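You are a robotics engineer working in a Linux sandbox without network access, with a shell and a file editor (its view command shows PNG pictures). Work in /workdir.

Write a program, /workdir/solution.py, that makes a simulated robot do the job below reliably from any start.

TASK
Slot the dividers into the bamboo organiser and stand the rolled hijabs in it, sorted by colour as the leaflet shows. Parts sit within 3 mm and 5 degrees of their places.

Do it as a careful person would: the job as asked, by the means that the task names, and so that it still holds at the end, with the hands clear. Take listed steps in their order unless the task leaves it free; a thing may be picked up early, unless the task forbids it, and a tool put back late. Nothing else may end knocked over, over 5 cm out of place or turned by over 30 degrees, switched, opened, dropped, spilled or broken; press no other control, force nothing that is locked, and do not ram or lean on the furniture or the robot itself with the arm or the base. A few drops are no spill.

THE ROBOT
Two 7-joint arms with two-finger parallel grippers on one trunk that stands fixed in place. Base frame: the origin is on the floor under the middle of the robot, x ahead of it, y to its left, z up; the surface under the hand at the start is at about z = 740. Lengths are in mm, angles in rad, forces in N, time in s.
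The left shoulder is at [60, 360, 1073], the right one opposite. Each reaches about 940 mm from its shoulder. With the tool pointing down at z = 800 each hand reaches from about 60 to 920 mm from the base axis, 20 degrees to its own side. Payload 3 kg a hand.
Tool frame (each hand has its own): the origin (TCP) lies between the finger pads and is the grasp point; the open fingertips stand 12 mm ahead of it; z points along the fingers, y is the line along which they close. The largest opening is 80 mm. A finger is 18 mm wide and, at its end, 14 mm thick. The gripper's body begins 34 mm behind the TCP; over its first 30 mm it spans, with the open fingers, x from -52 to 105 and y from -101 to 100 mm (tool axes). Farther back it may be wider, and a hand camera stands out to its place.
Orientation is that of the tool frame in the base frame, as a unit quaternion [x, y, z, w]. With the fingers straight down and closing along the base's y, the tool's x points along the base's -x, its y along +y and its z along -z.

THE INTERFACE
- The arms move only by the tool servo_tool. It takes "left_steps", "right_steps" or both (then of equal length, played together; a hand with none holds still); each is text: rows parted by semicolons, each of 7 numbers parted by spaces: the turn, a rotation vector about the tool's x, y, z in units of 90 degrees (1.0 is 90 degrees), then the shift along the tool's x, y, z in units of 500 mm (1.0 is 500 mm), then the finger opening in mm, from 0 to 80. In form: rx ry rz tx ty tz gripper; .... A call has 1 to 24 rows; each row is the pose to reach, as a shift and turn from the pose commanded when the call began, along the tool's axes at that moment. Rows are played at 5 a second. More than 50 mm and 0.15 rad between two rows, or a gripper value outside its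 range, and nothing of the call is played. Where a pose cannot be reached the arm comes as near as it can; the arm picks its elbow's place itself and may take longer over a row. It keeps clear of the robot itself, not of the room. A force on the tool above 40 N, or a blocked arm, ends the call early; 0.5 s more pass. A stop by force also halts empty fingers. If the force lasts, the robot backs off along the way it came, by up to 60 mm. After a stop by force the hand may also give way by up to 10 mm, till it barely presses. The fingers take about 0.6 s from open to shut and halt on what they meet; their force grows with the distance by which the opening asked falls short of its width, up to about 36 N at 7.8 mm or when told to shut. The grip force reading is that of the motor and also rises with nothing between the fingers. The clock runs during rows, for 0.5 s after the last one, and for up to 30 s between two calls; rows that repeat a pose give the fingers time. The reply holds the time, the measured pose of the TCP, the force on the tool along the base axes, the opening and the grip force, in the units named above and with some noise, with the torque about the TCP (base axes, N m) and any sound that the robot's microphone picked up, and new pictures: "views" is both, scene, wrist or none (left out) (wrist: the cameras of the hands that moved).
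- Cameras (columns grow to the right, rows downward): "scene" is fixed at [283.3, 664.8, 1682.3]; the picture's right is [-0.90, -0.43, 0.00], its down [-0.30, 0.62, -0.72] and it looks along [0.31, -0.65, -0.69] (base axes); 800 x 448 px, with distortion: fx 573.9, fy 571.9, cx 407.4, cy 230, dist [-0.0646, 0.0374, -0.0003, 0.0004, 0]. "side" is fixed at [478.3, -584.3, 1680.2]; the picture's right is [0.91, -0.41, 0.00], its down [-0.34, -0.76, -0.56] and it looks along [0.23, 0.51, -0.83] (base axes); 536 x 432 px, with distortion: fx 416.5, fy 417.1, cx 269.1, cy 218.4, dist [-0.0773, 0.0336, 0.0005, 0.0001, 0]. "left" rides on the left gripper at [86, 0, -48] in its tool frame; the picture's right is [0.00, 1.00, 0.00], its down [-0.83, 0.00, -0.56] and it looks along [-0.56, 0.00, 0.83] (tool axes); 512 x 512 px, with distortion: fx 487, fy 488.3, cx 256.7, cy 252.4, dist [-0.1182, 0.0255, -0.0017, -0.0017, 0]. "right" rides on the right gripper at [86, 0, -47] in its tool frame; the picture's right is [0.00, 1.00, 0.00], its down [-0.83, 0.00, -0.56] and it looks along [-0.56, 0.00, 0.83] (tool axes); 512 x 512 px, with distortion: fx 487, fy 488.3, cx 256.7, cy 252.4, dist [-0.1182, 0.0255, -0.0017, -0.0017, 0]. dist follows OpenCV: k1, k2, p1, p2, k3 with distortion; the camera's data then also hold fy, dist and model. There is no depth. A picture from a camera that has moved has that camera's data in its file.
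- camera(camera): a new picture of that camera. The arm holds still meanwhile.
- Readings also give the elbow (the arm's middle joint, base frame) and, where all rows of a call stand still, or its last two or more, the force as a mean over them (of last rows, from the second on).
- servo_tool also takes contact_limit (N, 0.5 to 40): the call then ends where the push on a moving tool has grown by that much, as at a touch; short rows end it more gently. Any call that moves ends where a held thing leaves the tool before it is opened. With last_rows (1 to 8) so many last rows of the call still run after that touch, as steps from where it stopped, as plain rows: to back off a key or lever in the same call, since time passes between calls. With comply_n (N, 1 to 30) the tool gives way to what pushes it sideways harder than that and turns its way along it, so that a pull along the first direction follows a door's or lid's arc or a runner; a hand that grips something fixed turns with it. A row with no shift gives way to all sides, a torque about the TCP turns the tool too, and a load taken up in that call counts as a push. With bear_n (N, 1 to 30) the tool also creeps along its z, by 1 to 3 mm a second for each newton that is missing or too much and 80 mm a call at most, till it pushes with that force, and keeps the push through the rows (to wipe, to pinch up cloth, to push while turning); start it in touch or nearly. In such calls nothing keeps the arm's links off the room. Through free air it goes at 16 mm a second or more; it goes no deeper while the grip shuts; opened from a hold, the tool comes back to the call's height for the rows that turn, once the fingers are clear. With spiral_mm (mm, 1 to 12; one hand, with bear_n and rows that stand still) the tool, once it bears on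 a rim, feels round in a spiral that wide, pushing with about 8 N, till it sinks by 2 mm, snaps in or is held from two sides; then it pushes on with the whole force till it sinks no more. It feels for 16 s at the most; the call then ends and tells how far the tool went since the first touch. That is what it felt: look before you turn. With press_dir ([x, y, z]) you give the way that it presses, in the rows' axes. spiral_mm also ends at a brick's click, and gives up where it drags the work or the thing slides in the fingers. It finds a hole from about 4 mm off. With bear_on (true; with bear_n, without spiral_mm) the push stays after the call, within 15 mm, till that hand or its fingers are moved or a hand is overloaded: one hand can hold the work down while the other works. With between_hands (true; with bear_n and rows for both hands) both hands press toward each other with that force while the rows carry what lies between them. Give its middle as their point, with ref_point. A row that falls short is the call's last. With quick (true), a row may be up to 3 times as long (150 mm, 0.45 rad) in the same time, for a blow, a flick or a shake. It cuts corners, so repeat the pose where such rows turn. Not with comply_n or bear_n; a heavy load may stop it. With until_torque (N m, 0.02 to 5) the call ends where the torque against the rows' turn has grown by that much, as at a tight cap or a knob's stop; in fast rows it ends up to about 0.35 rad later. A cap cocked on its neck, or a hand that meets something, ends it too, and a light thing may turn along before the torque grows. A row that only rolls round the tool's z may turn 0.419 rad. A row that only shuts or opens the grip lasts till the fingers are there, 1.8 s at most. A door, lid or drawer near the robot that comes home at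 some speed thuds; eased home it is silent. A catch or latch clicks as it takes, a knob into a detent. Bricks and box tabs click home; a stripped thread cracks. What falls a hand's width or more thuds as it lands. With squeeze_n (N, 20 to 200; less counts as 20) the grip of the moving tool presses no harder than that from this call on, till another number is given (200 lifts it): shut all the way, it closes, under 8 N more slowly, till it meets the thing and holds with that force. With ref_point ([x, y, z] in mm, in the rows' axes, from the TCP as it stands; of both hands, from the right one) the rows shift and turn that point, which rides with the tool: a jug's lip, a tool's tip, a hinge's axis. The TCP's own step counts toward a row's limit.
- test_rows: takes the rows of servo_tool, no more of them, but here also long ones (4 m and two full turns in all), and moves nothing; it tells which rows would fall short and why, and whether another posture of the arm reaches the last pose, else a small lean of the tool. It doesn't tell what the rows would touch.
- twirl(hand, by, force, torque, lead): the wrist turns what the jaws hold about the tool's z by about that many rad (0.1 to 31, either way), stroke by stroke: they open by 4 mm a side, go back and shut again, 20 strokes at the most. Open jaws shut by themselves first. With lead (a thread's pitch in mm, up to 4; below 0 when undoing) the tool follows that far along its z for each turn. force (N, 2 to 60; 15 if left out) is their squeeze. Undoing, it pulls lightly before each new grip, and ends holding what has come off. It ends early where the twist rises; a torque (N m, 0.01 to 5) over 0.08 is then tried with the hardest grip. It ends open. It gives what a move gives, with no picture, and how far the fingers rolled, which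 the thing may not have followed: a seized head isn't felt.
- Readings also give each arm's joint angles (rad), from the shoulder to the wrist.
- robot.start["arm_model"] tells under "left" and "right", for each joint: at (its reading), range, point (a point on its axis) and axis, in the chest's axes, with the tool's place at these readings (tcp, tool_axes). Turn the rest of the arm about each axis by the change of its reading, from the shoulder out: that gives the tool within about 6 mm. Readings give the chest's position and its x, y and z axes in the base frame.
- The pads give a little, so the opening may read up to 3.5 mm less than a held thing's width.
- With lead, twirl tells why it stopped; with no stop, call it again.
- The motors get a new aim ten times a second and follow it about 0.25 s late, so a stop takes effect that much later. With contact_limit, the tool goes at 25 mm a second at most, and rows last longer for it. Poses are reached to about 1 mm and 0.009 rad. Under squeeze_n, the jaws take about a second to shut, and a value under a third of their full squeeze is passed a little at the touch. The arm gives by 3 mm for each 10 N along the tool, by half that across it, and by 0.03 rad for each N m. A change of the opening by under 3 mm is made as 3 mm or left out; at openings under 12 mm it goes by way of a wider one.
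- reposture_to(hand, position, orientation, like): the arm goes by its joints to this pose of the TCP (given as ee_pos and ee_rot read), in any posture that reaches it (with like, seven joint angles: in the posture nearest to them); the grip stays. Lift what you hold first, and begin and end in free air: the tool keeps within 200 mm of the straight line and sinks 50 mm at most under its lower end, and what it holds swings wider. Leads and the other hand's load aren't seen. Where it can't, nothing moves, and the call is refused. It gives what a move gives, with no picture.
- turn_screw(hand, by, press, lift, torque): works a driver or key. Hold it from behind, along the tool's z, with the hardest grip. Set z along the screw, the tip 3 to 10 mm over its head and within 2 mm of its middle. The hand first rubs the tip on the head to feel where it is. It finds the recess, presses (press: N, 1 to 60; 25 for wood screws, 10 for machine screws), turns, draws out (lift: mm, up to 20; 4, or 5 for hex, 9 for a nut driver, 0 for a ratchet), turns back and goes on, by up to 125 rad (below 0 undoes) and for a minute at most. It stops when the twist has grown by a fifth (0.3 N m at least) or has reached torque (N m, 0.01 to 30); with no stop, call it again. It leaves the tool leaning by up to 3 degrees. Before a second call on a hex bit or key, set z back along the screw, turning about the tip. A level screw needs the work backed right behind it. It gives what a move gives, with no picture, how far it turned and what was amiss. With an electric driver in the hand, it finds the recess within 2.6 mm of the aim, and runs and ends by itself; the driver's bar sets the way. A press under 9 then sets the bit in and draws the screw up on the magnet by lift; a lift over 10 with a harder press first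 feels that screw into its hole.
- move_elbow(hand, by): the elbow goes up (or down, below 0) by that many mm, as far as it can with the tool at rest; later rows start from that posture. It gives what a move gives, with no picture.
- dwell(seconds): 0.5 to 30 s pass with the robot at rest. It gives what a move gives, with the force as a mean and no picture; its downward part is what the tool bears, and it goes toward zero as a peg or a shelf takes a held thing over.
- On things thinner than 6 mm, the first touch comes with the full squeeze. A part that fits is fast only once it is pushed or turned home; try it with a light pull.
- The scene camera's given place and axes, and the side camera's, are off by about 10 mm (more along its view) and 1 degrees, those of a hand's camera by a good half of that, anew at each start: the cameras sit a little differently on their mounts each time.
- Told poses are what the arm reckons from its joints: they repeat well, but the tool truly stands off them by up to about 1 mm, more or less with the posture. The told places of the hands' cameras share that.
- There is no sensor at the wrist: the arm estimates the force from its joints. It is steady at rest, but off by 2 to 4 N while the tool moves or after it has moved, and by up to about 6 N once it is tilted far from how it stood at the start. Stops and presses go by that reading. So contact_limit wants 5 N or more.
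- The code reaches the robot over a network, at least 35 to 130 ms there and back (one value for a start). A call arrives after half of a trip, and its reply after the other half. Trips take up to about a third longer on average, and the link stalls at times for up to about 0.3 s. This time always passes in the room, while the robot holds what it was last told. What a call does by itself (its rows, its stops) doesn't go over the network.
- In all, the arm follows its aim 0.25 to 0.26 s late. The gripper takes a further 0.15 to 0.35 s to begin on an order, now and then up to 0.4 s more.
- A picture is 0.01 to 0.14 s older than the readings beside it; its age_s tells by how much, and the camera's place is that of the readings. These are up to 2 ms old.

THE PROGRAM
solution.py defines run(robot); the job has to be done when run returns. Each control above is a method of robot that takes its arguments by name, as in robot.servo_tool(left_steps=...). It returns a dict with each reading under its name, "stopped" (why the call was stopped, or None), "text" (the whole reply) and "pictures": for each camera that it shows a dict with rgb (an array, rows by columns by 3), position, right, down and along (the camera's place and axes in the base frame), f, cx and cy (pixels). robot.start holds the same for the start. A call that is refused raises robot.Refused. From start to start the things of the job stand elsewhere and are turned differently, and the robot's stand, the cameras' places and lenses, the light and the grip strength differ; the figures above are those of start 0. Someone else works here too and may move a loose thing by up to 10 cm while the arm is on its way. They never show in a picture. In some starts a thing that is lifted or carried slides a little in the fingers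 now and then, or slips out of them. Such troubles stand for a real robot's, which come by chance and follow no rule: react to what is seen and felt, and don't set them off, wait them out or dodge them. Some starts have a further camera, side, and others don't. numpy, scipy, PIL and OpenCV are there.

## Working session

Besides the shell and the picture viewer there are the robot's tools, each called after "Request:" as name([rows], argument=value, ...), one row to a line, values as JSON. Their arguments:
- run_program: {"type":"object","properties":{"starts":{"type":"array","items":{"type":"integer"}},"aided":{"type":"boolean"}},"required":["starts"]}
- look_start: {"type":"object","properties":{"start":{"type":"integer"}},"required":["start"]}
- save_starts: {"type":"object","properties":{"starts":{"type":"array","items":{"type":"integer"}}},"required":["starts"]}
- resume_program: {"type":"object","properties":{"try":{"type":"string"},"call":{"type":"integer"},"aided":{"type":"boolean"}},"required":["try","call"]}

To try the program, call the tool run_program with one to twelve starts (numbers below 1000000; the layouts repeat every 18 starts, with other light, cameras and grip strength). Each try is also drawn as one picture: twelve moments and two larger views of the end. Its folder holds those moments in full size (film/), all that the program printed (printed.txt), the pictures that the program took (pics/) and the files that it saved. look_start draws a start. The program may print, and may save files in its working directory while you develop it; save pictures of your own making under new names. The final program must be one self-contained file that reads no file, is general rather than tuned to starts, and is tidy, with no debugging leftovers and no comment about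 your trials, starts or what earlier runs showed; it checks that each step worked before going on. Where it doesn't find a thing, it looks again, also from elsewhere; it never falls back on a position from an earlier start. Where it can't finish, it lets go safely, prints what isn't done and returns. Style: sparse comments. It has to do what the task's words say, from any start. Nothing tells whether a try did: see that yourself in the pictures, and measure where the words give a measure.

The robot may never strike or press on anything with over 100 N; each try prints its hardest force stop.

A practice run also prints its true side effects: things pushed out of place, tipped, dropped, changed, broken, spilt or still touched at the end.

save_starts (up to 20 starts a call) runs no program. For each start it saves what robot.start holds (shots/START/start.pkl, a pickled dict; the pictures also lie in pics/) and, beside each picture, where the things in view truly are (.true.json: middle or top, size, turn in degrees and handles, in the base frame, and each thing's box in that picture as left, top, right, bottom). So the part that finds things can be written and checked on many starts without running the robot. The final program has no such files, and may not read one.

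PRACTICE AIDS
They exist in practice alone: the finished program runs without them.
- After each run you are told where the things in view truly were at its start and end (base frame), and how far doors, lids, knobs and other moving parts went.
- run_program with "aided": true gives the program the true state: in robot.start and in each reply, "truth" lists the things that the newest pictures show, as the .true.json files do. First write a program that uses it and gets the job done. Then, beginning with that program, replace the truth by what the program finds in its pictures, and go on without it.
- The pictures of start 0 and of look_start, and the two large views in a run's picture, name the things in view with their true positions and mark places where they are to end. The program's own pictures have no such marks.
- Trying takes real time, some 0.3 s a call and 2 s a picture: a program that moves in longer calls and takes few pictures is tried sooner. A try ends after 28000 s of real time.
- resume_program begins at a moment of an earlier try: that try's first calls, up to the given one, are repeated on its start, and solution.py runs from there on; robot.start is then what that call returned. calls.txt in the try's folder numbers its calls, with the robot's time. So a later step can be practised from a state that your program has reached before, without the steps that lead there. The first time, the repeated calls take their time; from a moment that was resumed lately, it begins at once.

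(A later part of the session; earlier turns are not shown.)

View /workdir/pics/sc0.png

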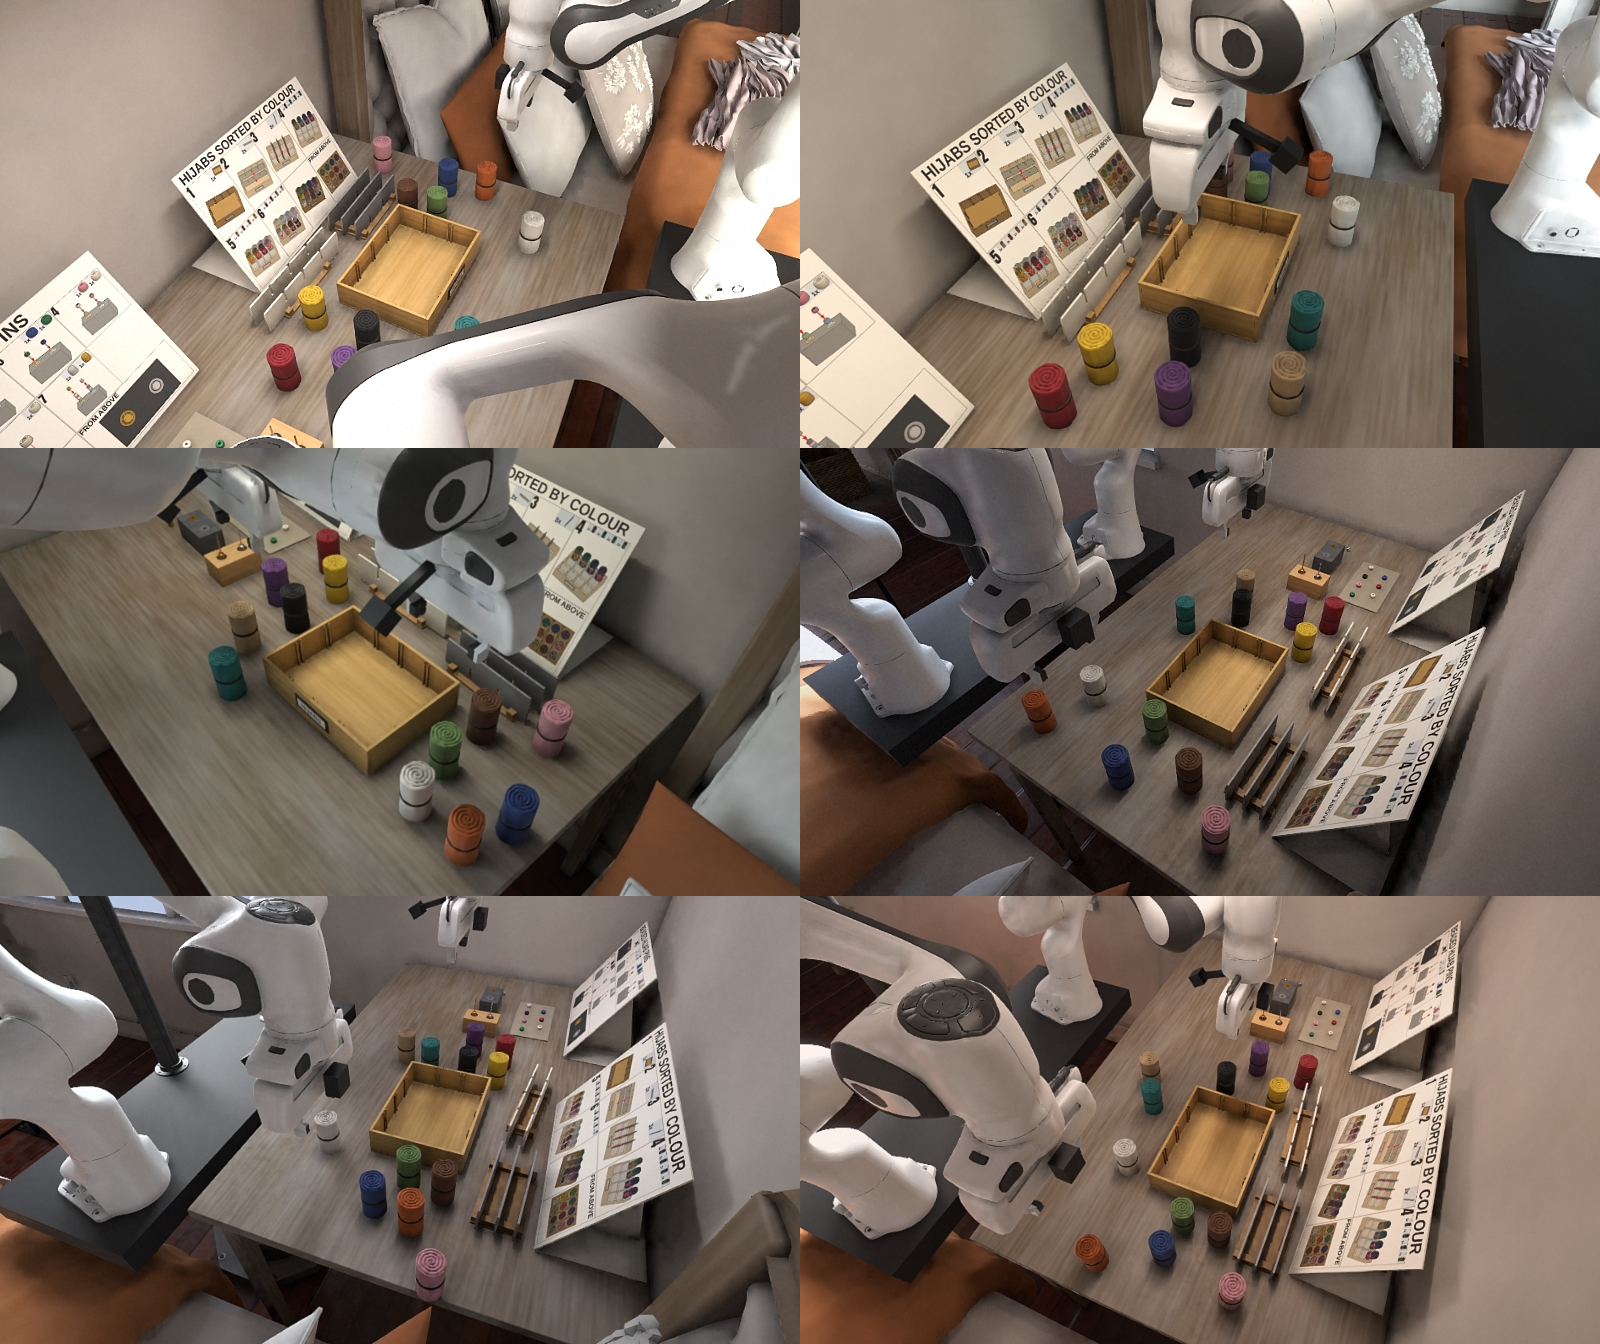

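View /workdir/pics/sc1.png

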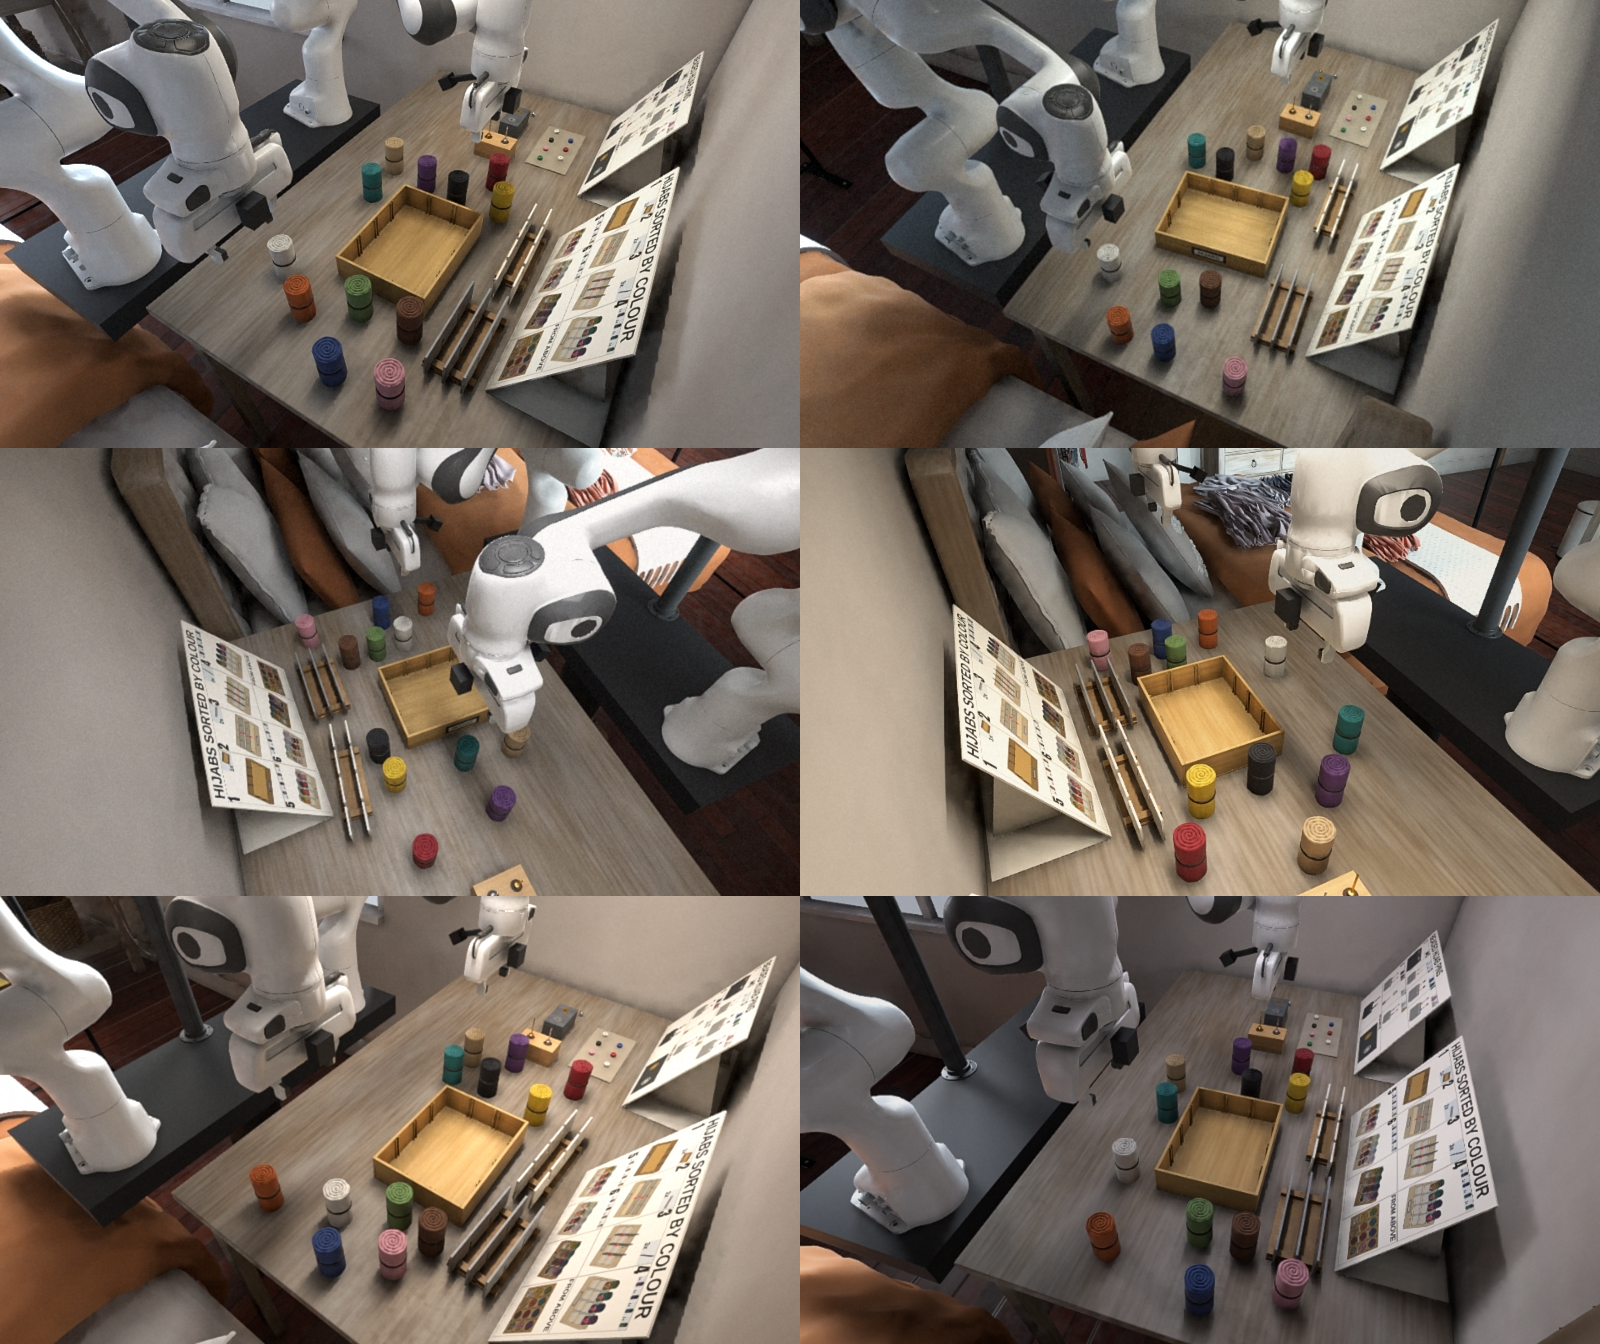

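View /workdir/pics/sc2.png

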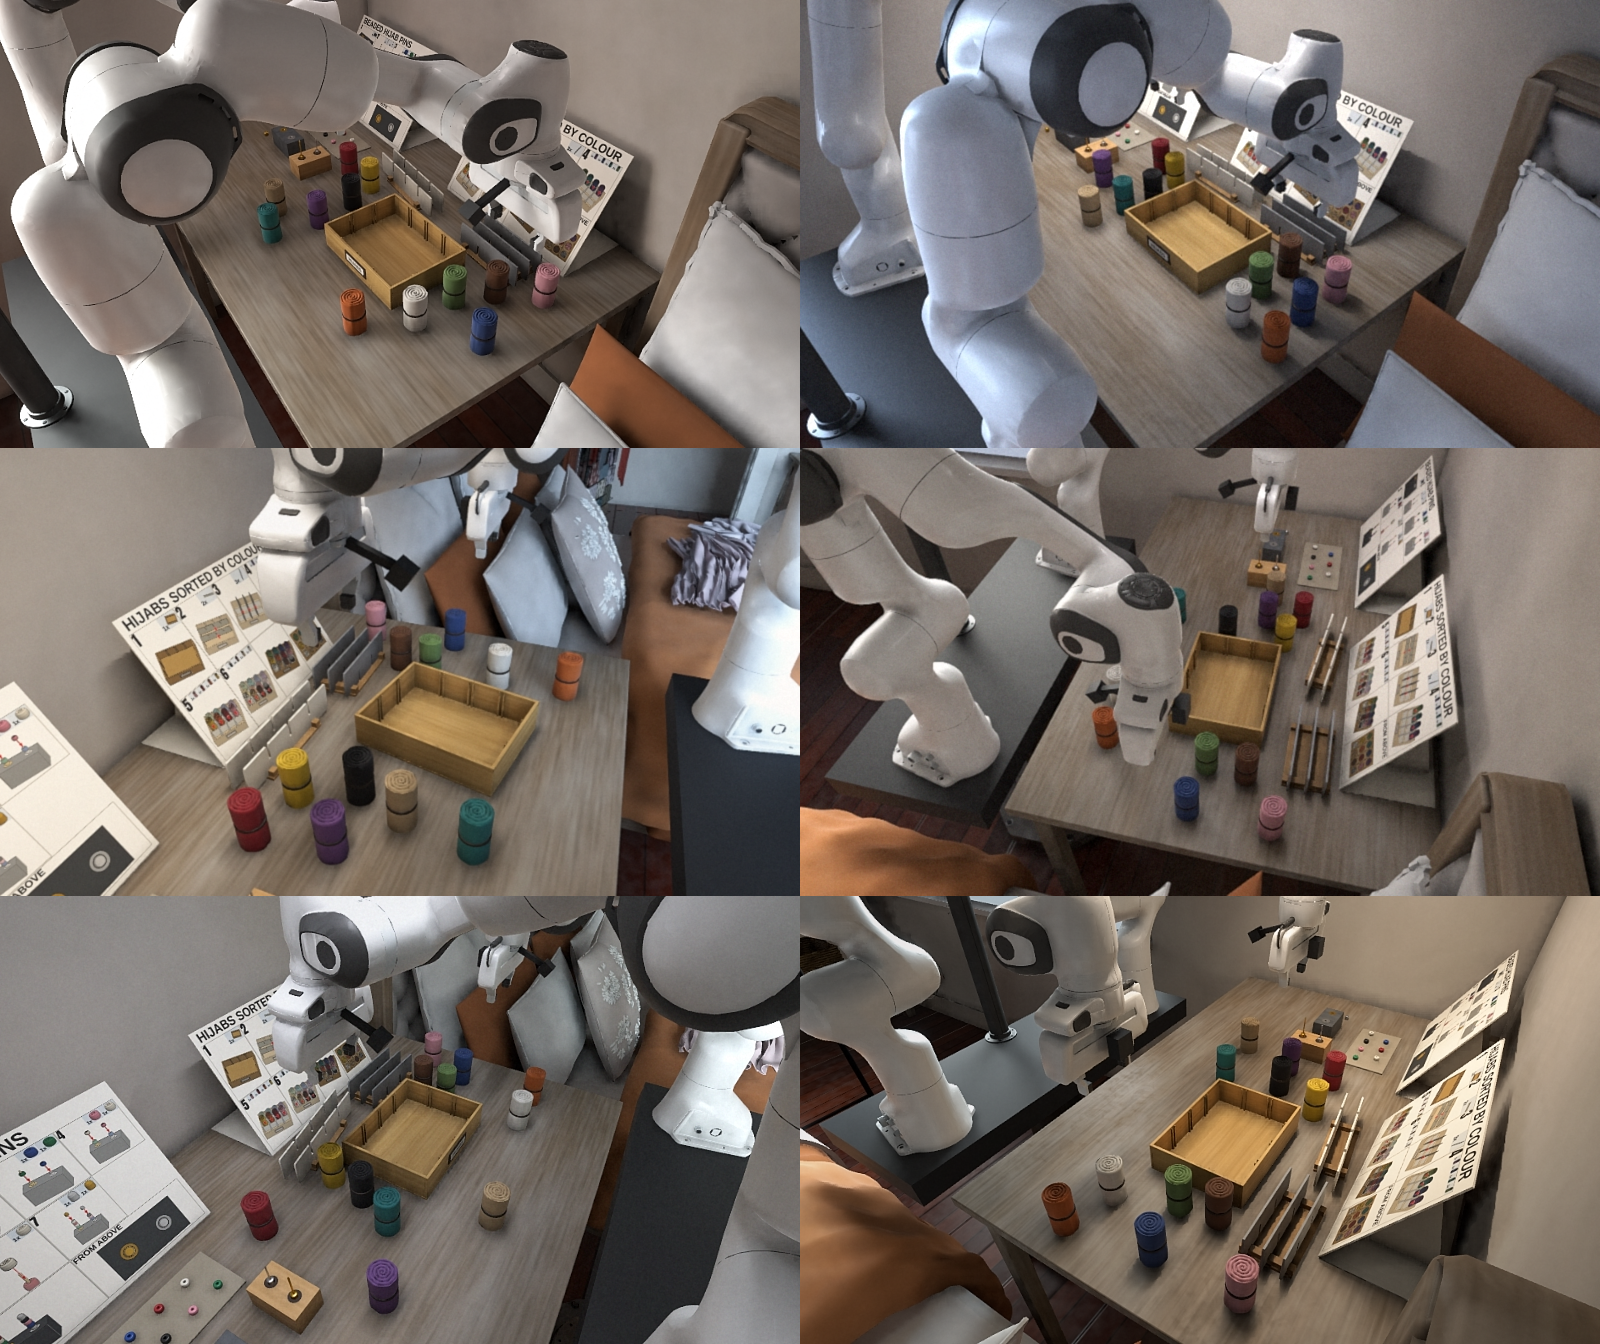

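```bash
mkdir -p /workdir/dev; cd /workdir; cat > dev/lib0.py <<'E'
import numpy as np, cv2, pickle
from scipy.spatial.transform import Rotation as Rot
def down(yaw=0.0, pitch=0.0):
    return (Rot.from_euler('z',yaw,degrees=True)*Rot.from_euler('y',-pitch,degrees=True)).as_matrix()@np.diag([-1.,1,-1])
LOG=[]
class Arm:
    def __init__(s,robot,name):
        s.robot,s.name=robot,name
        s.take(robot.start); s.cp,s.cR=s.p.copy(),s.R.copy(); s.grip=80
    def take(s,r):
        s.r=r; s.p=np.array(r[s.name+'_ee_pos']); s.R=Rot.from_quat(r[s.name+'_ee_rot']).as_matrix()
    def go(s,p=None,R=None,grip=None,step=45,turn=0.14,hold=0,**kw):
        p=s.cp if p is None else np.array(p,float); R=s.cR if R is None else R
        if grip is not None: s.grip=grip
        rv=Rot.from_matrix(s.cR.T@R).as_rotvec(); p0,R0=s.cp,s.cR
        n=int(max(1,np.ceil(np.linalg.norm(p-p0)/step),np.ceil(np.linalg.norm(rv)/turn)))
        P=[(p0+(p-p0)*i/n,R0@Rot.from_rotvec(rv*i/n).as_matrix()) for i in range(1,n+1)]+[(p,R)]*hold
        while P:
            c,P=P[:24],P[24:]
            rows=';'.join(' '.join('%.6f'%v for v in [*(Rot.from_matrix(s.cR.T@b).as_rotvec()/(np.pi/2)),*(s.cR.T@(a-s.cp)/500),s.grip]) for a,b in c)
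            r=s.robot.servo_tool(**{s.name+'_steps':rows},**kw); s.take(r)
            s.cp,s.cR=c[-1]
            if r['stopped']:
                s.cp,s.cR=s.p.copy(),s.R.copy(); print('stopped',r['stopped']); break
        print(s.name,'t',r['time'],'err',np.round(s.p-p,1),np.round(Rot.from_matrix(s.R@R.T).as_rotvec(),4),'F',r[s.name+'_ft_force'],'w',r[s.name+'_gripper_width'],r[s.name+'_grip_force'],'q',r[s.name+'_joint angles'])
        return r
    def pic(s,tag=''):
        r=s.robot.camera(camera=s.name); LOG.append((tag,r)); return r
def save():
    pickle.dump(LOG,open('log.pkl','wb'))
E
cat > dev/e1.py <<'E'
def run(robot):
    L,R=Arm(robot,'left'),Arm(robot,'right')
    print(robot.start.get('truth'))
    R.go([700,-150,1030],down(0,20)); r=R.pic('leaf'); print(r['text']); print(list(r))
    R.go([830,-250,930],down(0,20)); R.pic('leaf')
    R.go([830,-130,930],down(0,20)); R.pic('leaf')
    R.go([830,-10,930],down(0,20)); R.pic('leaf')
    R.go([720,-80,1000],down(0,-34)); R.pic('tray')
    R.go([600,-80,900],down(0,0)); R.pic('tray')
    R.go([690,-210,900],down(0,0)); R.pic('short')
    R.go([720,50,900],down(0,0)); R.pic('long')
    R.go([634,-100,900],down(0,0))
    R.go([634,-100,880],down(-90,0)); R.pic('trayend')
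    R.go([634,-300,1000],down(0,0))
    save()
E
cat dev/lib0.py dev/e1.py > solution.py
```

```text
(no output)
```

Request:
run_program(starts=[0], aided=true)

```text
start 0: the program ran to its end; ended at 24 s after 20 calls; force stops 0; side effects: none; picture: runs/002_start0/film.png
truly, at the start (base frame, mm): bamboo organiser middle [634.0, -79.0, 772.0], turned -91.0 degrees; long divider middle [820.0, 53.0, 775.0], turned -92.0 degrees; long divider middle [855.0, 52.0, 775.0], turned -92.0 degrees; short divider middle [792.0, -210.0, 775.0], turned -90.0 degrees; short divider middle [827.0, -210.0, 775.0], turned -90.0 degrees; short divider middle [862.0, -210.0, 775.0], turned -90.0 degrees; rolled hijab middle [657.0, -260.0, 786.0], turned 19.0 degrees; rolled hijab middle [458.0, 57.0, 786.0], turned 10.0 degrees; rolled hijab middle [675.0, -368.0, 786.0], turned -126.0 degrees; rolled hijab middle [627.0, 207.0, 786.0], turned 104.0 degrees; rolled hijab middle [754.0, 117.0, 786.0], turned 41.0 degrees; rolled hijab middle [586.0, -396.0, 786.0], turned 102.0 degrees; rolled hijab middle [731.0, 254.0, 786.0], turned -111.0 degrees; rolled hijab middle [863.0, -383.0, 786.0], turned -164.0 degrees; rolled hijab middle [434.0, -269.0, 786.0], turned -30.0 degrees; rolled hijab middle [730.0, -256.0, 786.0], turned 89.0 degrees
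truly, at the end (base frame, mm): bamboo organiser middle [605.0, -72.0, 772.0], turned -92.0 degrees; long divider middle [820.0, 53.0, 775.0], turned -92.0 degrees; long divider middle [855.0, 52.0, 775.0], turned -92.0 degrees; short divider middle [792.0, -210.0, 775.0], turned -90.0 degrees; short divider middle [827.0, -210.0, 775.0], turned -90.0 degrees; short divider middle [862.0, -210.0, 775.0], turned -90.0 degrees; rolled hijab middle [657.0, -260.0, 786.0], turned 19.0 degrees; rolled hijab middle [458.0, 57.0, 786.0], turned 10.0 degrees; rolled hijab middle [675.0, -368.0, 786.0], turned -126.0 degrees; rolled hijab middle [627.0, 207.0, 786.0], turned 104.0 degrees; rolled hijab middle [754.0, 117.0, 786.0], turned 41.0 degrees; rolled hijab middle [586.0, -396.0, 786.0], turned 102.0 degrees; rolled hijab middle [731.0, 254.0, 786.0], turned -111.0 degrees; rolled hijab middle [863.0, -383.0, 786.0], turned -164.0 degrees; rolled hijab middle [434.0, -269.0, 786.0], turned -30.0 degrees; rolled hijab middle [730.0, -256.0, 786.0], turned 89.0 degrees
{'name': 'rolled hijab', 'centre': [754.0, 117.0, 786.0], 'size': [48.0, 48.0, 92.0], 'yaw': 41.0, 'tilt': 0, 'foot_top_z': [740.0, 832.0]}, {'name': 'rolled hijab', 'centre': [586.0, -396.0, 786.0], 'size': [48.0, 48.0, 92.0], 'yaw': 102.0, 'tilt': 0, 'foot_top_z': [740.0, 832.0]}, {'name': 'rolled hijab', 'centre': [731.0, 254.0, 786.0], 'size': [48.0, 48.0, 92.0], 'yaw': -111.0, 'tilt': 0, 'foot_top_z': [740.0, 832.0]}, {'name': 'rolled hijab', 'centre': [863.0, -383.0, 786.0], 'size': [48.0, 48.0, 92.0], 'yaw': -164.0, 'tilt': 0, 'foot_top_z': [740.0, 832.0]}, {'name': 'rolled hijab', 'centre': [434.0, -269.0, 786.0], 'size': [48.0, 48.0, 92.0], 'yaw': -30.0, 'tilt': 0, 'foot_top_z': [740.0, 832.0]},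 {'name': 'rolled hijab', 'centre': [730.0, -256.0, 786.0], 'size': [48.0, 48.0, 92.0], 'yaw': 89.0, 'tilt': 0, 'foot_top_z': [740.0, 832.0]}]
right t 1.8 err [-0.7  0.2  0.3] [ 0.0027  0.0096 -0.0036] F [0.0, -1.9, 0.1] w 80.1 0.0 q [0.18, 0.278, 0.161, 1.915, -0.255, 0.646, 0.511]
taken
['stopped', 'text', 'taken', 'truth', 'pictures']
right t 3.4 err [0.1 0.8 0.9] [0.0039 0.0053 0.0007] F [0.6, -0.5, -0.6] w 80.1 0.0 q [0.045, 0.716, 0.124, 1.496, -0.213, 0.602, 0.281]
right t 4.7 err [-0.4  0.9  0.1] [0.002  0.0033 0.0003] F [0.4, -0.7, -0.5] w 80.1 0.1 q [0.237, 0.806, 0.091, 1.328, -0.255, 0.691, 0.459]
right t 6.7 err [ 0.1 -0.7  0.6] [ 0.0023  0.0033 -0.0016] F [0.3, -1.7, -1.4] w 80.1 0.1 q [0.41, 1.016, 0.072, 0.946, -0.265, 0.88, 0.578]
right t 9.0 err [ 60.6  39.4 -40.9] [-0.0006 -0.5294 -0.0019] F [-0.5, -1.0, 0.1] w 80.1 0.0 q [0.372, 1.161, 0.131, 0.504, -0.094, 1.539, 0.435]
right t 11.0 err [127.3  40.2 -83.8] [-0.004  -0.5365  0.    ] F [0.8, -0.3, 6.1] w 79.9 0.0 q [0.698, 0.829, -0.295, 1.726, -0.372, 0.154, 0.902]
right t 13.2 err [115.   39.8 -40.8] [-0.002  -0.5302  0.    ] F [-0.1, -1.6, -1.3] w 80.1 0.1 q [0.321, 0.787, -0.099, 1.651, -0.33, 0.204, 0.574]
right t 16.1 err [110.   28.3 -25.3] [ 0.     -0.5341 -0.004 ] F [0.4, -0.6, -0.6] w 80.1 0.0 q [0.595, 1.424, -0.145, 0.41, -0.199, 0.873, 0.703]
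right t 18.2 err [121.1  28.9 -68.9] [ 0.     -0.5341 -0.002 ] F [0.6, -1.0, -0.7] w 80.1 0.0 q [0.597, 0.819, -0.243, 1.691, -0.333, 0.175, 0.789]
right t 21.2 err [133.3  23.8 -54.4] [ 0.0043 -0.5105  0.0114] F [-3.5, -13.5, 21.1] w 79.0 0.1 q [0.813, 0.922, -0.456, 1.627, 0.393, 0.22, 1.799]
right t 24.2 err [ 70.4  29.8 -83.3] [-0.002  -0.5302  0.    ] F [1.5, 0.0, -0.7] w 80.1 0.0 q [0.255, 0.396, -0.15, 2.18, -0.286, 0.044, 0.414]
```

```bash
cd /workdir; ls runs/002_start0 runs/002_start0/pics; cat runs/002_start0/calls.txt | cut -c1-200; python3 -c "
import cv2,numpy as np,glob
f=sorted(glob.glob('runs/002_start0/pics/*right.png'));print(f)
ims=[cv2.imread(x)[::-1,::-1] for x in f[1:5]]
ims=[cv2.resize(i,None,fx=1.5,fy=1.5,interpolation=cv2.INTER_CUBIC) for i in ims]
cv2.imwrite('pics/a.png',np.vstack([np.hstack(ims[:2]),np.hstack(ims[2:])]))
"
```

```text
runs/002_start0:
calls.txt
film
film.png
log.pkl
pics
printed.txt
solution.py

runs/002_start0/pics:
000_left.json
000_left.png
000_right.json
000_right.png
000_scene.json
000_scene.png
000_side.json
000_side.png
002_right.json
002_right.png
004_right.json
004_right.png
006_right.json
006_right.png
009_right.json
009_right.png
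011_right.json
011_right.png
013_right.json
013_right.png
016_right.json
016_right.png
018_right.json
018_right.png
022_right.json
022_right.png
1 1.8 s servo_tool
2 1.8 s camera
3 3.4 s servo_tool
4 3.5 s camera
5 4.7 s servo_tool
6 4.8 s camera
7 6.7 s servo_tool
8 6.8 s camera
9 9.0 s servo_tool
10 9.1 s camera
11 11.0 s servo_tool
12 11.0 s camera
13 13.2 s servo_tool
14 13.2 s camera
15 16.1 s servo_tool
16 16.1 s camera
17 18.2 s servo_tool
18 21.2 s servo_tool
19 21.3 s camera
20 24.2 s servo_tool
['runs/002_start0/pics/000_right.png', 'runs/002_start0/pics/002_right.png', 'runs/002_start0/pics/004_right.png', 'runs/002_start0/pics/006_right.png', 'runs/002_start0/pics/009_right.png', 'runs/002_start0/pics/011_right.png', 'runs/002_start0/pics/013_right.png', 'runs/002_start0/pics/016_right.png', 'runs/002_start0/pics/018_right.png', 'runs/002_start0/pics/022_right.png']
```

View /workdir/pics/a.png

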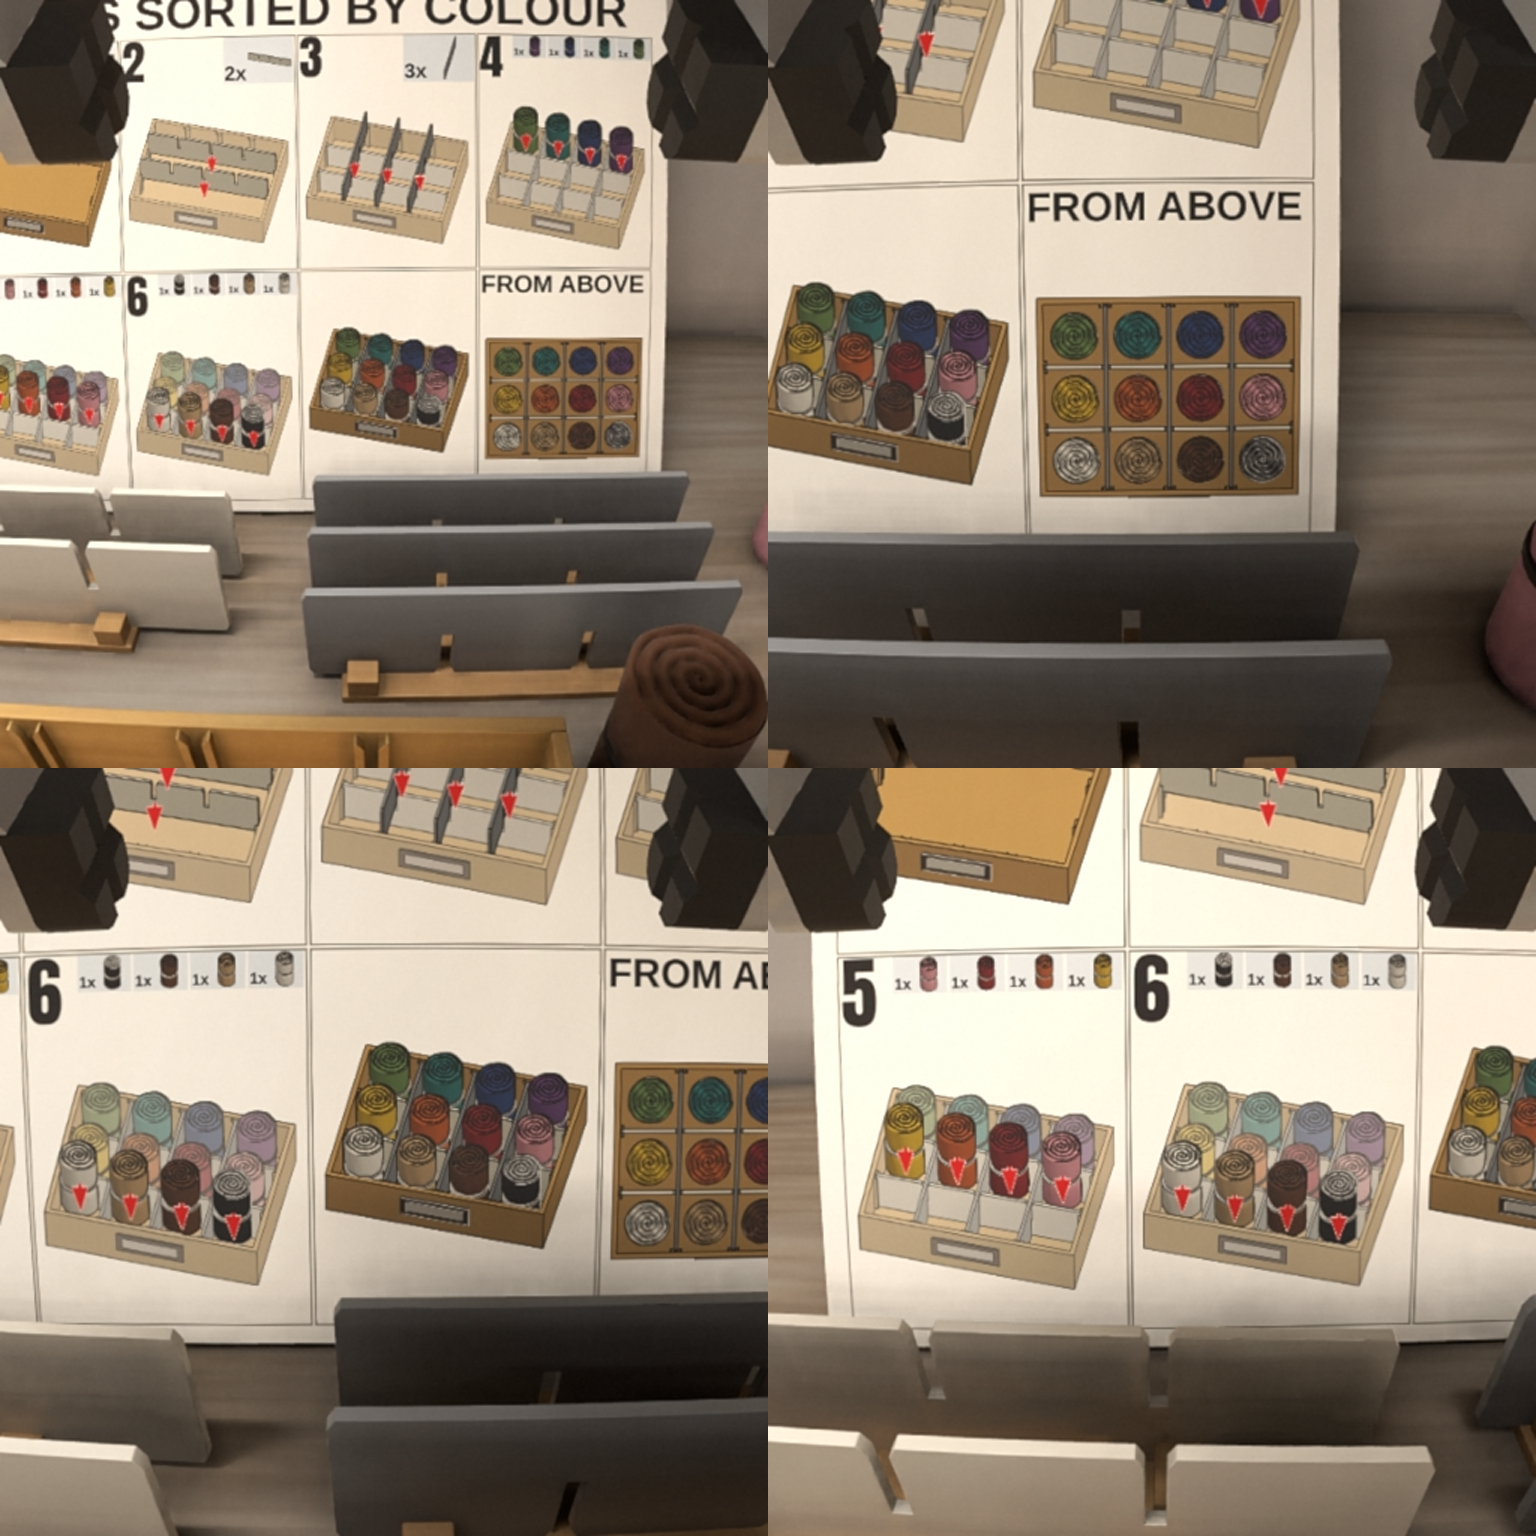

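```bash
cd /workdir; python3 -c "
import cv2,numpy as np,glob
f=sorted(glob.glob('runs/002_start0/pics/*right.png'))
ims=[cv2.imread(x)[::-1,::-1] for x in [f[5],f[7],f[8],f[9]]]
cv2.imwrite('pics/a.png',np.vstack([np.hstack(ims[:2]),np.hstack(ims[2:])]))
"; python3 - <<'E'
import pickle
L=pickle.load(open('/workdir/runs/002_start0/log.pkl','rb'))
r=L[0][1]; print({k:v for k,v in r.items() if k not in('pictures','truth')}); print({k:v for k,v in r['pictures']['right'].items() if k!='rgb'})
E
```

```text
{'stopped': None, 'text': 'taken', 'taken': ''}
{'position': array([ 601.9, -149. , 1046.6]), 'right': array([0.0032, 1.    , 0.0014]), 'down': array([ 0.5921, -0.0031,  0.8058]), 'along': array([ 0.8058, -0.0017, -0.5921]), 'f': 487.0, 'cx': 256.7, 'cy': 252.4, 'fy': 488.3, 'dist': array([-0.1182,  0.0255, -0.0017, -0.0017,  0.    ]), 'model': 'radial', 'age_s': 0.016}
```

View /workdir/pics/a.png

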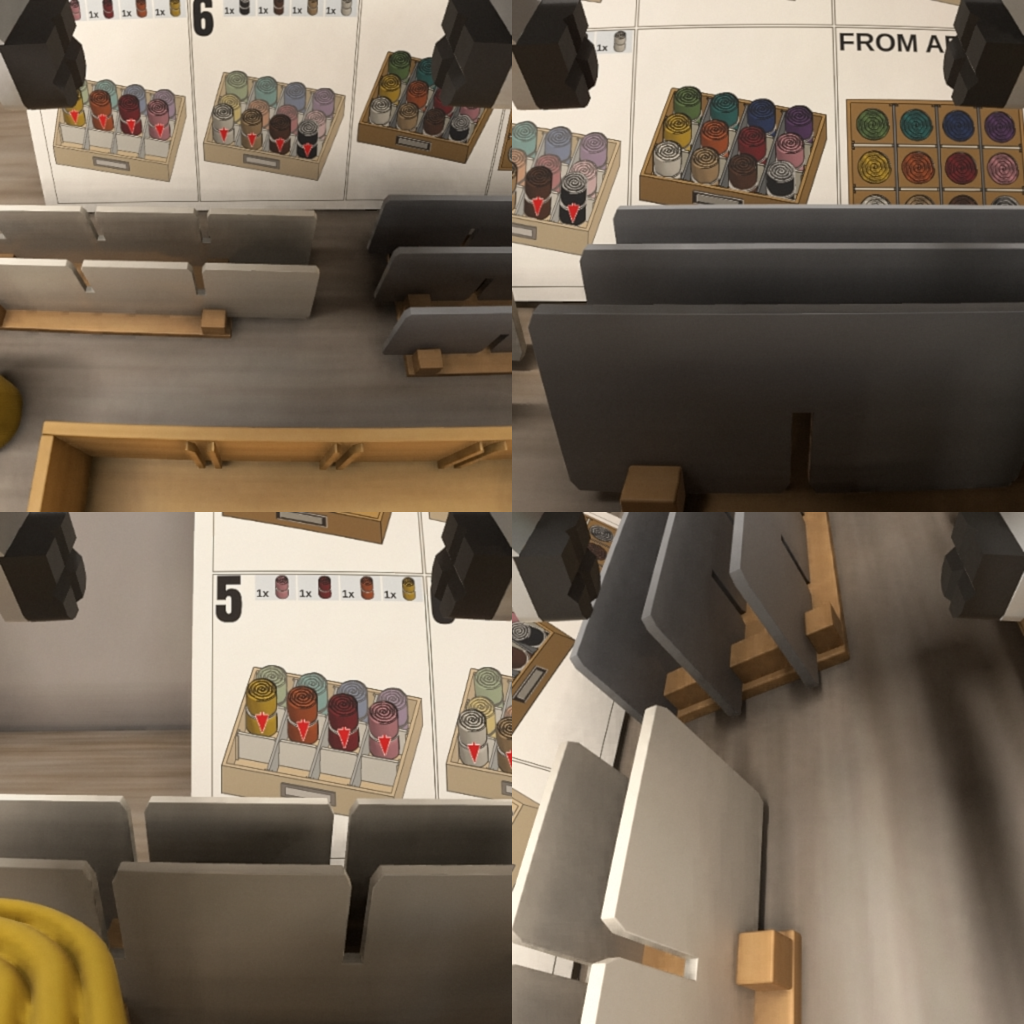

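```bash
cd /workdir; cat > dev/kin.py <<'E'
import numpy as np, pickle
from scipy.spatial.transform import Rotation as Rot
def down(yaw=0.0, pitch=0.0):
    return (Rot.from_euler('z',yaw,degrees=True)*Rot.from_euler('y',-pitch,degrees=True)).as_matrix()@np.diag([-1.,1,-1])
class Kin:
    def __init__(s,m,chest=(0,0,1073)):
        s.at=np.array(m['at']); s.rng=np.array(m['range']); s.pt=np.array(m['point'])+chest; s.ax=np.array(m['axis']); s.ax/=np.linalg.norm(s.ax,axis=1)[:,None]
        s.tcp=np.array(m['tcp'])+chest; s.R=np.array(m['tool_axes']).T
    def fk(s,q):
        R=np.eye(3); t=np.zeros(3); P=[];A=[]
        for i in range(7):
            P.append(R@s.pt[i]+t); A.append(R@s.ax[i])
            r=Rot.from_rotvec(s.ax[i]*(q[i]-s.at[i])).as_matrix()
            t=t+R@(s.pt[i]-r@s.pt[i]); R=R@r
        return R@s.tcp+t,R@s.R,np.array(P),np.array(A)
    def ik(s,p,R,q=None,it=80):
        q=s.at.copy() if q is None else q.copy()
        for _ in range(it):
            a,b,P,A=s.fk(q)
            e=np.r_[(p-a)/300,Rot.from_matrix(R@b.T).as_rotvec()]
            if np.abs(e).max()<1e-4: break
            J=np.vstack([np.cross(A,a-P).T/300,A.T])
            dq=J.T@np.linalg.solve(J@J.T+1e-3*np.eye(6),e); dq*=min(1,0.3/np.abs(dq).max())
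            q=np.clip(q+dq,s.rng[:,0],s.rng[:,1])
        return q,np.linalg.norm(e[:3])*300,np.linalg.norm(e[3:])
if __name__=='__main__':
    d=pickle.load(open('shots/0/start.pkl','rb'))
    K=Kin(d['arm_model']['right'])
    for p in [(862,-110,795),(868,-99,880),(868,-99,900),(862,-260,880),(855,52,880),(700,150,880),(750,160,880),(750,160,900),(650,160,900),(400,100,900),(337,-143,820),(337,-143,950)]:
      for yaw in (-90,0,90):
        q,a,b=K.ik(np.array(p,float),down(yaw)); print(p,yaw,np.round(q,2),round(a,1),round(b,3))
    K=Kin(d['arm_model']['left'])
    for p in [(852,3,880),(856,43,880),(857,210,880),(750,-200,880),(650,-260,900)]:
      for yaw in (-90,0,90):
        q,a,b=K.ik(np.array(p,float),down(yaw)); print('L',p,yaw,np.round(q,2),round(a,1),round(b,3))
E
python3 dev/kin.py
```

```text
(862, -110, 795) -90 [ 0.3   1.42 -0.    0.45  0.01  1.24  1.87] 34.6 0.045
(862, -110, 795) 0 [ 0.3   1.54 -0.    0.24  0.    1.35  0.3 ] 33.9 0.014
(862, -110, 795) 90 [ 0.3   1.54  0.    0.24 -0.    1.35 -1.27] 33.8 0.014
(868, -99, 880) -90 [ 0.31  1.34 -0.    0.4   0.    1.39  1.88] 42.1 0.022
(868, -99, 880) 0 [ 0.31  1.15 -0.01  0.76  0.01  1.18  0.31] 33.8 0.04
(868, -99, 880) 90 [ 0.31  1.15 -0.01  0.75  0.01  1.19 -1.26] 34.1 0.038
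(868, -99, 900) -90 [ 0.31  1.32 -0.    0.39  0.    1.42  1.88] 42.6 0.02
(868, -99, 900) 0 [ 0.31  1.13 -0.01  0.74  0.01  1.24  0.31] 37.2 0.026
(868, -99, 900) 90 [ 0.31  1.13 -0.    0.73  0.    1.24 -1.26] 37.3 0.026
(862, -260, 880) -90 [ 0.13  1.3  -0.02  0.47  0.02  1.38  1.69] 0.6 0.001
(862, -260, 880) 0 [ 0.12  1.3   0.02  0.47 -0.02  1.38  0.13] 0.7 0.002
(862, -260, 880) 90 [ 0.11  1.3   0.05  0.47 -0.05  1.38 -1.44] 0.7 0.002
(855, 52, 880) -90 [ 0.48  1.37 -0.01  0.33  0.01  1.4   2.05] 84.2 0.031
(855, 52, 880) 0 [ 0.48  1.16 -0.01  0.75  0.01  1.16  0.48] 74.5 0.067
(855, 52, 880) 90 [ 0.48  1.16 -0.01  0.74  0.01  1.17 -1.09] 75.2 0.064
(700, 150, 880) -90 [ 0.72  1.39 -0.25  0.31  0.25  1.45  2.08] 12.2 0.107
(700, 150, 880) 0 [ 0.67  1.44 -0.    0.21  0.    1.48  0.67] 10.6 0.003
(700, 150, 880) 90 [ 0.67  1.44 -0.    0.2   0.    1.48 -0.9 ] 10.6 0.004
(750, 160, 880) -90 [ 0.67  1.15 -0.05  0.74  0.04  1.2   2.08] 49.1 0.14
(750, 160, 880) 0 [ 0.65  1.46 -0.01  0.18  0.01  1.43  0.65] 45.7 0.054
(750, 160, 880) 90 [ 0.65  1.47 -0.01  0.17  0.01  1.42 -0.93] 43.7 0.064
(750, 160, 900) -90 [ 0.67  1.13 -0.05  0.73  0.05  1.24  2.08] 50.9 0.137
(750, 160, 900) 0 [ 0.65  1.12 -0.01  0.76  0.01  1.19  0.64] 45.5 0.057
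(750, 160, 900) 90 [ 0.65  1.12 -0.01  0.75  0.01  1.2  -0.93] 47.1 0.05
(650, 160, 900) -90 [ 1.04  1.1  -0.64  0.92  0.59  1.27  2.08] 0.0 0.014
(650, 160, 900) 0 [ 0.57  1.03  0.29  0.94 -0.26  1.21  0.82] 0.0 0.0
(650, 160, 900) 90 [ 0.55  1.03  0.33  0.93 -0.3   1.21 -0.74] 0.0 0.0
(400, 100, 900) -90 [ 1.89  0.55 -0.99  2.1   0.64  0.83  2.08] 0.0 0.002
(400, 100, 900) 0 [ 0.42  0.36  0.52  2.13 -0.27  0.72  1.12] 0.0 0.0
(400, 100, 900) 90 [ 0.55  0.33  0.39  2.13 -0.2   0.71 -0.5 ] 0.0 0.0
(337, -143, 820) -90 [ 1.09  0.06 -0.39  2.87  0.11  0.22  2.08] 0.0 0.083
(337, -143, 820) 0 [ 0.26  0.06  0.38  2.87 -0.1   0.22  0.74] 0.0 0.0
(337, -143, 820) 90 [ 0.52  0.06  0.14  2.87 -0.04  0.22 -0.88] 0.0 0.0
(337, -143, 950) -90 [ 0.1  -0.48  0.62  2.82  0.4   0.76  1.94] 0.0 0.0
(337, -143, 950) 0 [ 0.33 -0.43  0.37  2.83  0.23  0.72  0.5 ] 0.0 0.0
(337, -143, 950) 90 [ 0.56 -0.4   0.12  2.84  0.07  0.71 -0.96] 0.0 0.0
L (852, 3, 880) -90 [ 0.42  1.26  0.02  0.55 -0.03  1.31 -1.14] 60.2 0.028
L (852, 3, 880) 0 [ 0.41  1.22  0.05  0.61 -0.05  1.29  0.44] 59.2 0.022
L (852, 3, 880) 90 [ 0.42  1.39  0.04  0.31 -0.04  1.43  2.  ] 58.9 0.021
L (856, 43, 880) -90 [ 0.38  1.28  0.    0.51 -0.    1.33 -1.19] 48.8 0.032
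L (856, 43, 880) 0 [ 0.37  1.24  0.03  0.57 -0.03  1.31  0.39] 48.9 0.02
L (856, 43, 880) 90 [ 0.37  1.41  0.03  0.27 -0.03  1.45  1.95] 46.8 0.018
L (857, 210, 880) -90 [ 0.17  1.25  0.04  0.55 -0.04  1.34 -1.38] 3.6 0.004
L (857, 210, 880) 0 [ 0.17  1.25  0.04  0.55 -0.04  1.34  0.19] 3.6 0.004
L (857, 210, 880) 90 [ 0.18  1.34  0.03  0.39 -0.03  1.41  1.76] 3.7 0.003
L (750, -200, 880) -90 [ 0.68  1.45  0.    0.2  -0.    1.43 -0.89] 71.6 0.049
L (750, -200, 880) 0 [ 0.67  1.37  0.06  0.33 -0.06  1.41  0.69] 78.1 0.029
L (750, -200, 880) 90 [ 0.7   1.18 -0.04  0.7   0.03  1.23  2.08] 74.6 0.176
L (650, -260, 900) -90 [ 0.8   1.33  0.07  0.36 -0.07  1.43 -0.75] 48.5 0.019
L (650, -260, 900) 0 [ 0.78  1.21  0.08  0.59 -0.08  1.33  0.83] 48.2 0.019
L (650, -260, 900) 90 [ 0.85  1.31 -0.13  0.41  0.12  1.41  2.08] 49.2 0.277
```

```bash
cd /workdir; python3 - <<'E'
s=open('dev/lib0.py').read()
s=s.replace("if r['stopped']:","if r['stopped'] or np.linalg.norm(s.p-s.cp)>5:").replace("print('stopped',r['stopped'])","print('stopped',r['stopped'],r['text'][:600])")
s=s.replace("LOG.append((tag,r))","LOG.append((tag,s.name,r['pictures'][s.name],s.r))")
open('dev/lib0.py','w').write(s)
E
cat > dev/e2.py <<'E'
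def run(robot):
    L,R=Arm(robot,'left'),Arm(robot,'right')
    R.go([600,-80,1050],down(0,0)); R.pic('tray')
    R.go([560,-80,1050],down(0,-25)); R.pic('tray')
    R.go([600,-80,900],down(0,-20)); R.pic('tray')
    R.go([690,-80,850],down(0,0)); R.pic('rail')
    R.go([634,-100,900],down(0,0))
    R.go([634,-130,850],down(-90,0)); R.pic('trayend')
    R.go([634,-130,1000],down(-90,-20)); R.pic('trayend')
    R.go([634,-100,1000],down(0,0))
    R.go([634,-100,1000],down(90,-20)); R.pic('trayend')
    R.go([800,-250,1000],down(90,0)); R.pic('racks')
    R.go([800,-300,900],down(90,0)); R.pic('racks')
    R.go([800,-200,900],down(90,0)); R.pic('racks')
    R.go([550,-150,1000],down(90,56))
    L.go([550,180,1000],down(0,0)); R.pic('hand')
    L.go([550,180,1000],down(90,0)); R.pic('hand')
    L.go(grip=0,hold=4); R.pic('hand'); L.pic('fingers')
    for i in range(3):
        p=np.array([550,180,1000.]); T=down(90,0)
        L.go(L.cp+p-L.p,T@L.R.T@L.cR); print(L.p,Rot.from_matrix(L.R@T.T).as_rotvec())
    print(L.r['text'])
    print(robot.test_rows(left_steps='0 0 0 0 1 0 40'))
    print(robot.test_rows(left_steps='0 0 0 0 -1 0 40'))
    print(robot.test_rows(left_steps='0 0 -1 0 0 0 40'))
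    save()
E
cat dev/lib0.py dev/e2.py > solution.py; pip list 2>/dev/null | head -40; which gcc cc g++; free -g
```

```text
               total        used        free      shared  buff/cache   available
Mem:               3           0           3           0           0           3
Swap:              0           0           0which: no gcc in (/usr/local/sbin:/usr/local/bin:/usr/sbin:/usr/bin:/sbin:/bin)
which: no cc in (/usr/local/sbin:/usr/local/bin:/usr/sbin:/usr/bin:/sbin:/bin)
which: no g++ in (/usr/local/sbin:/usr/local/bin:/usr/sbin:/usr/bin:/sbin:/bin)
```

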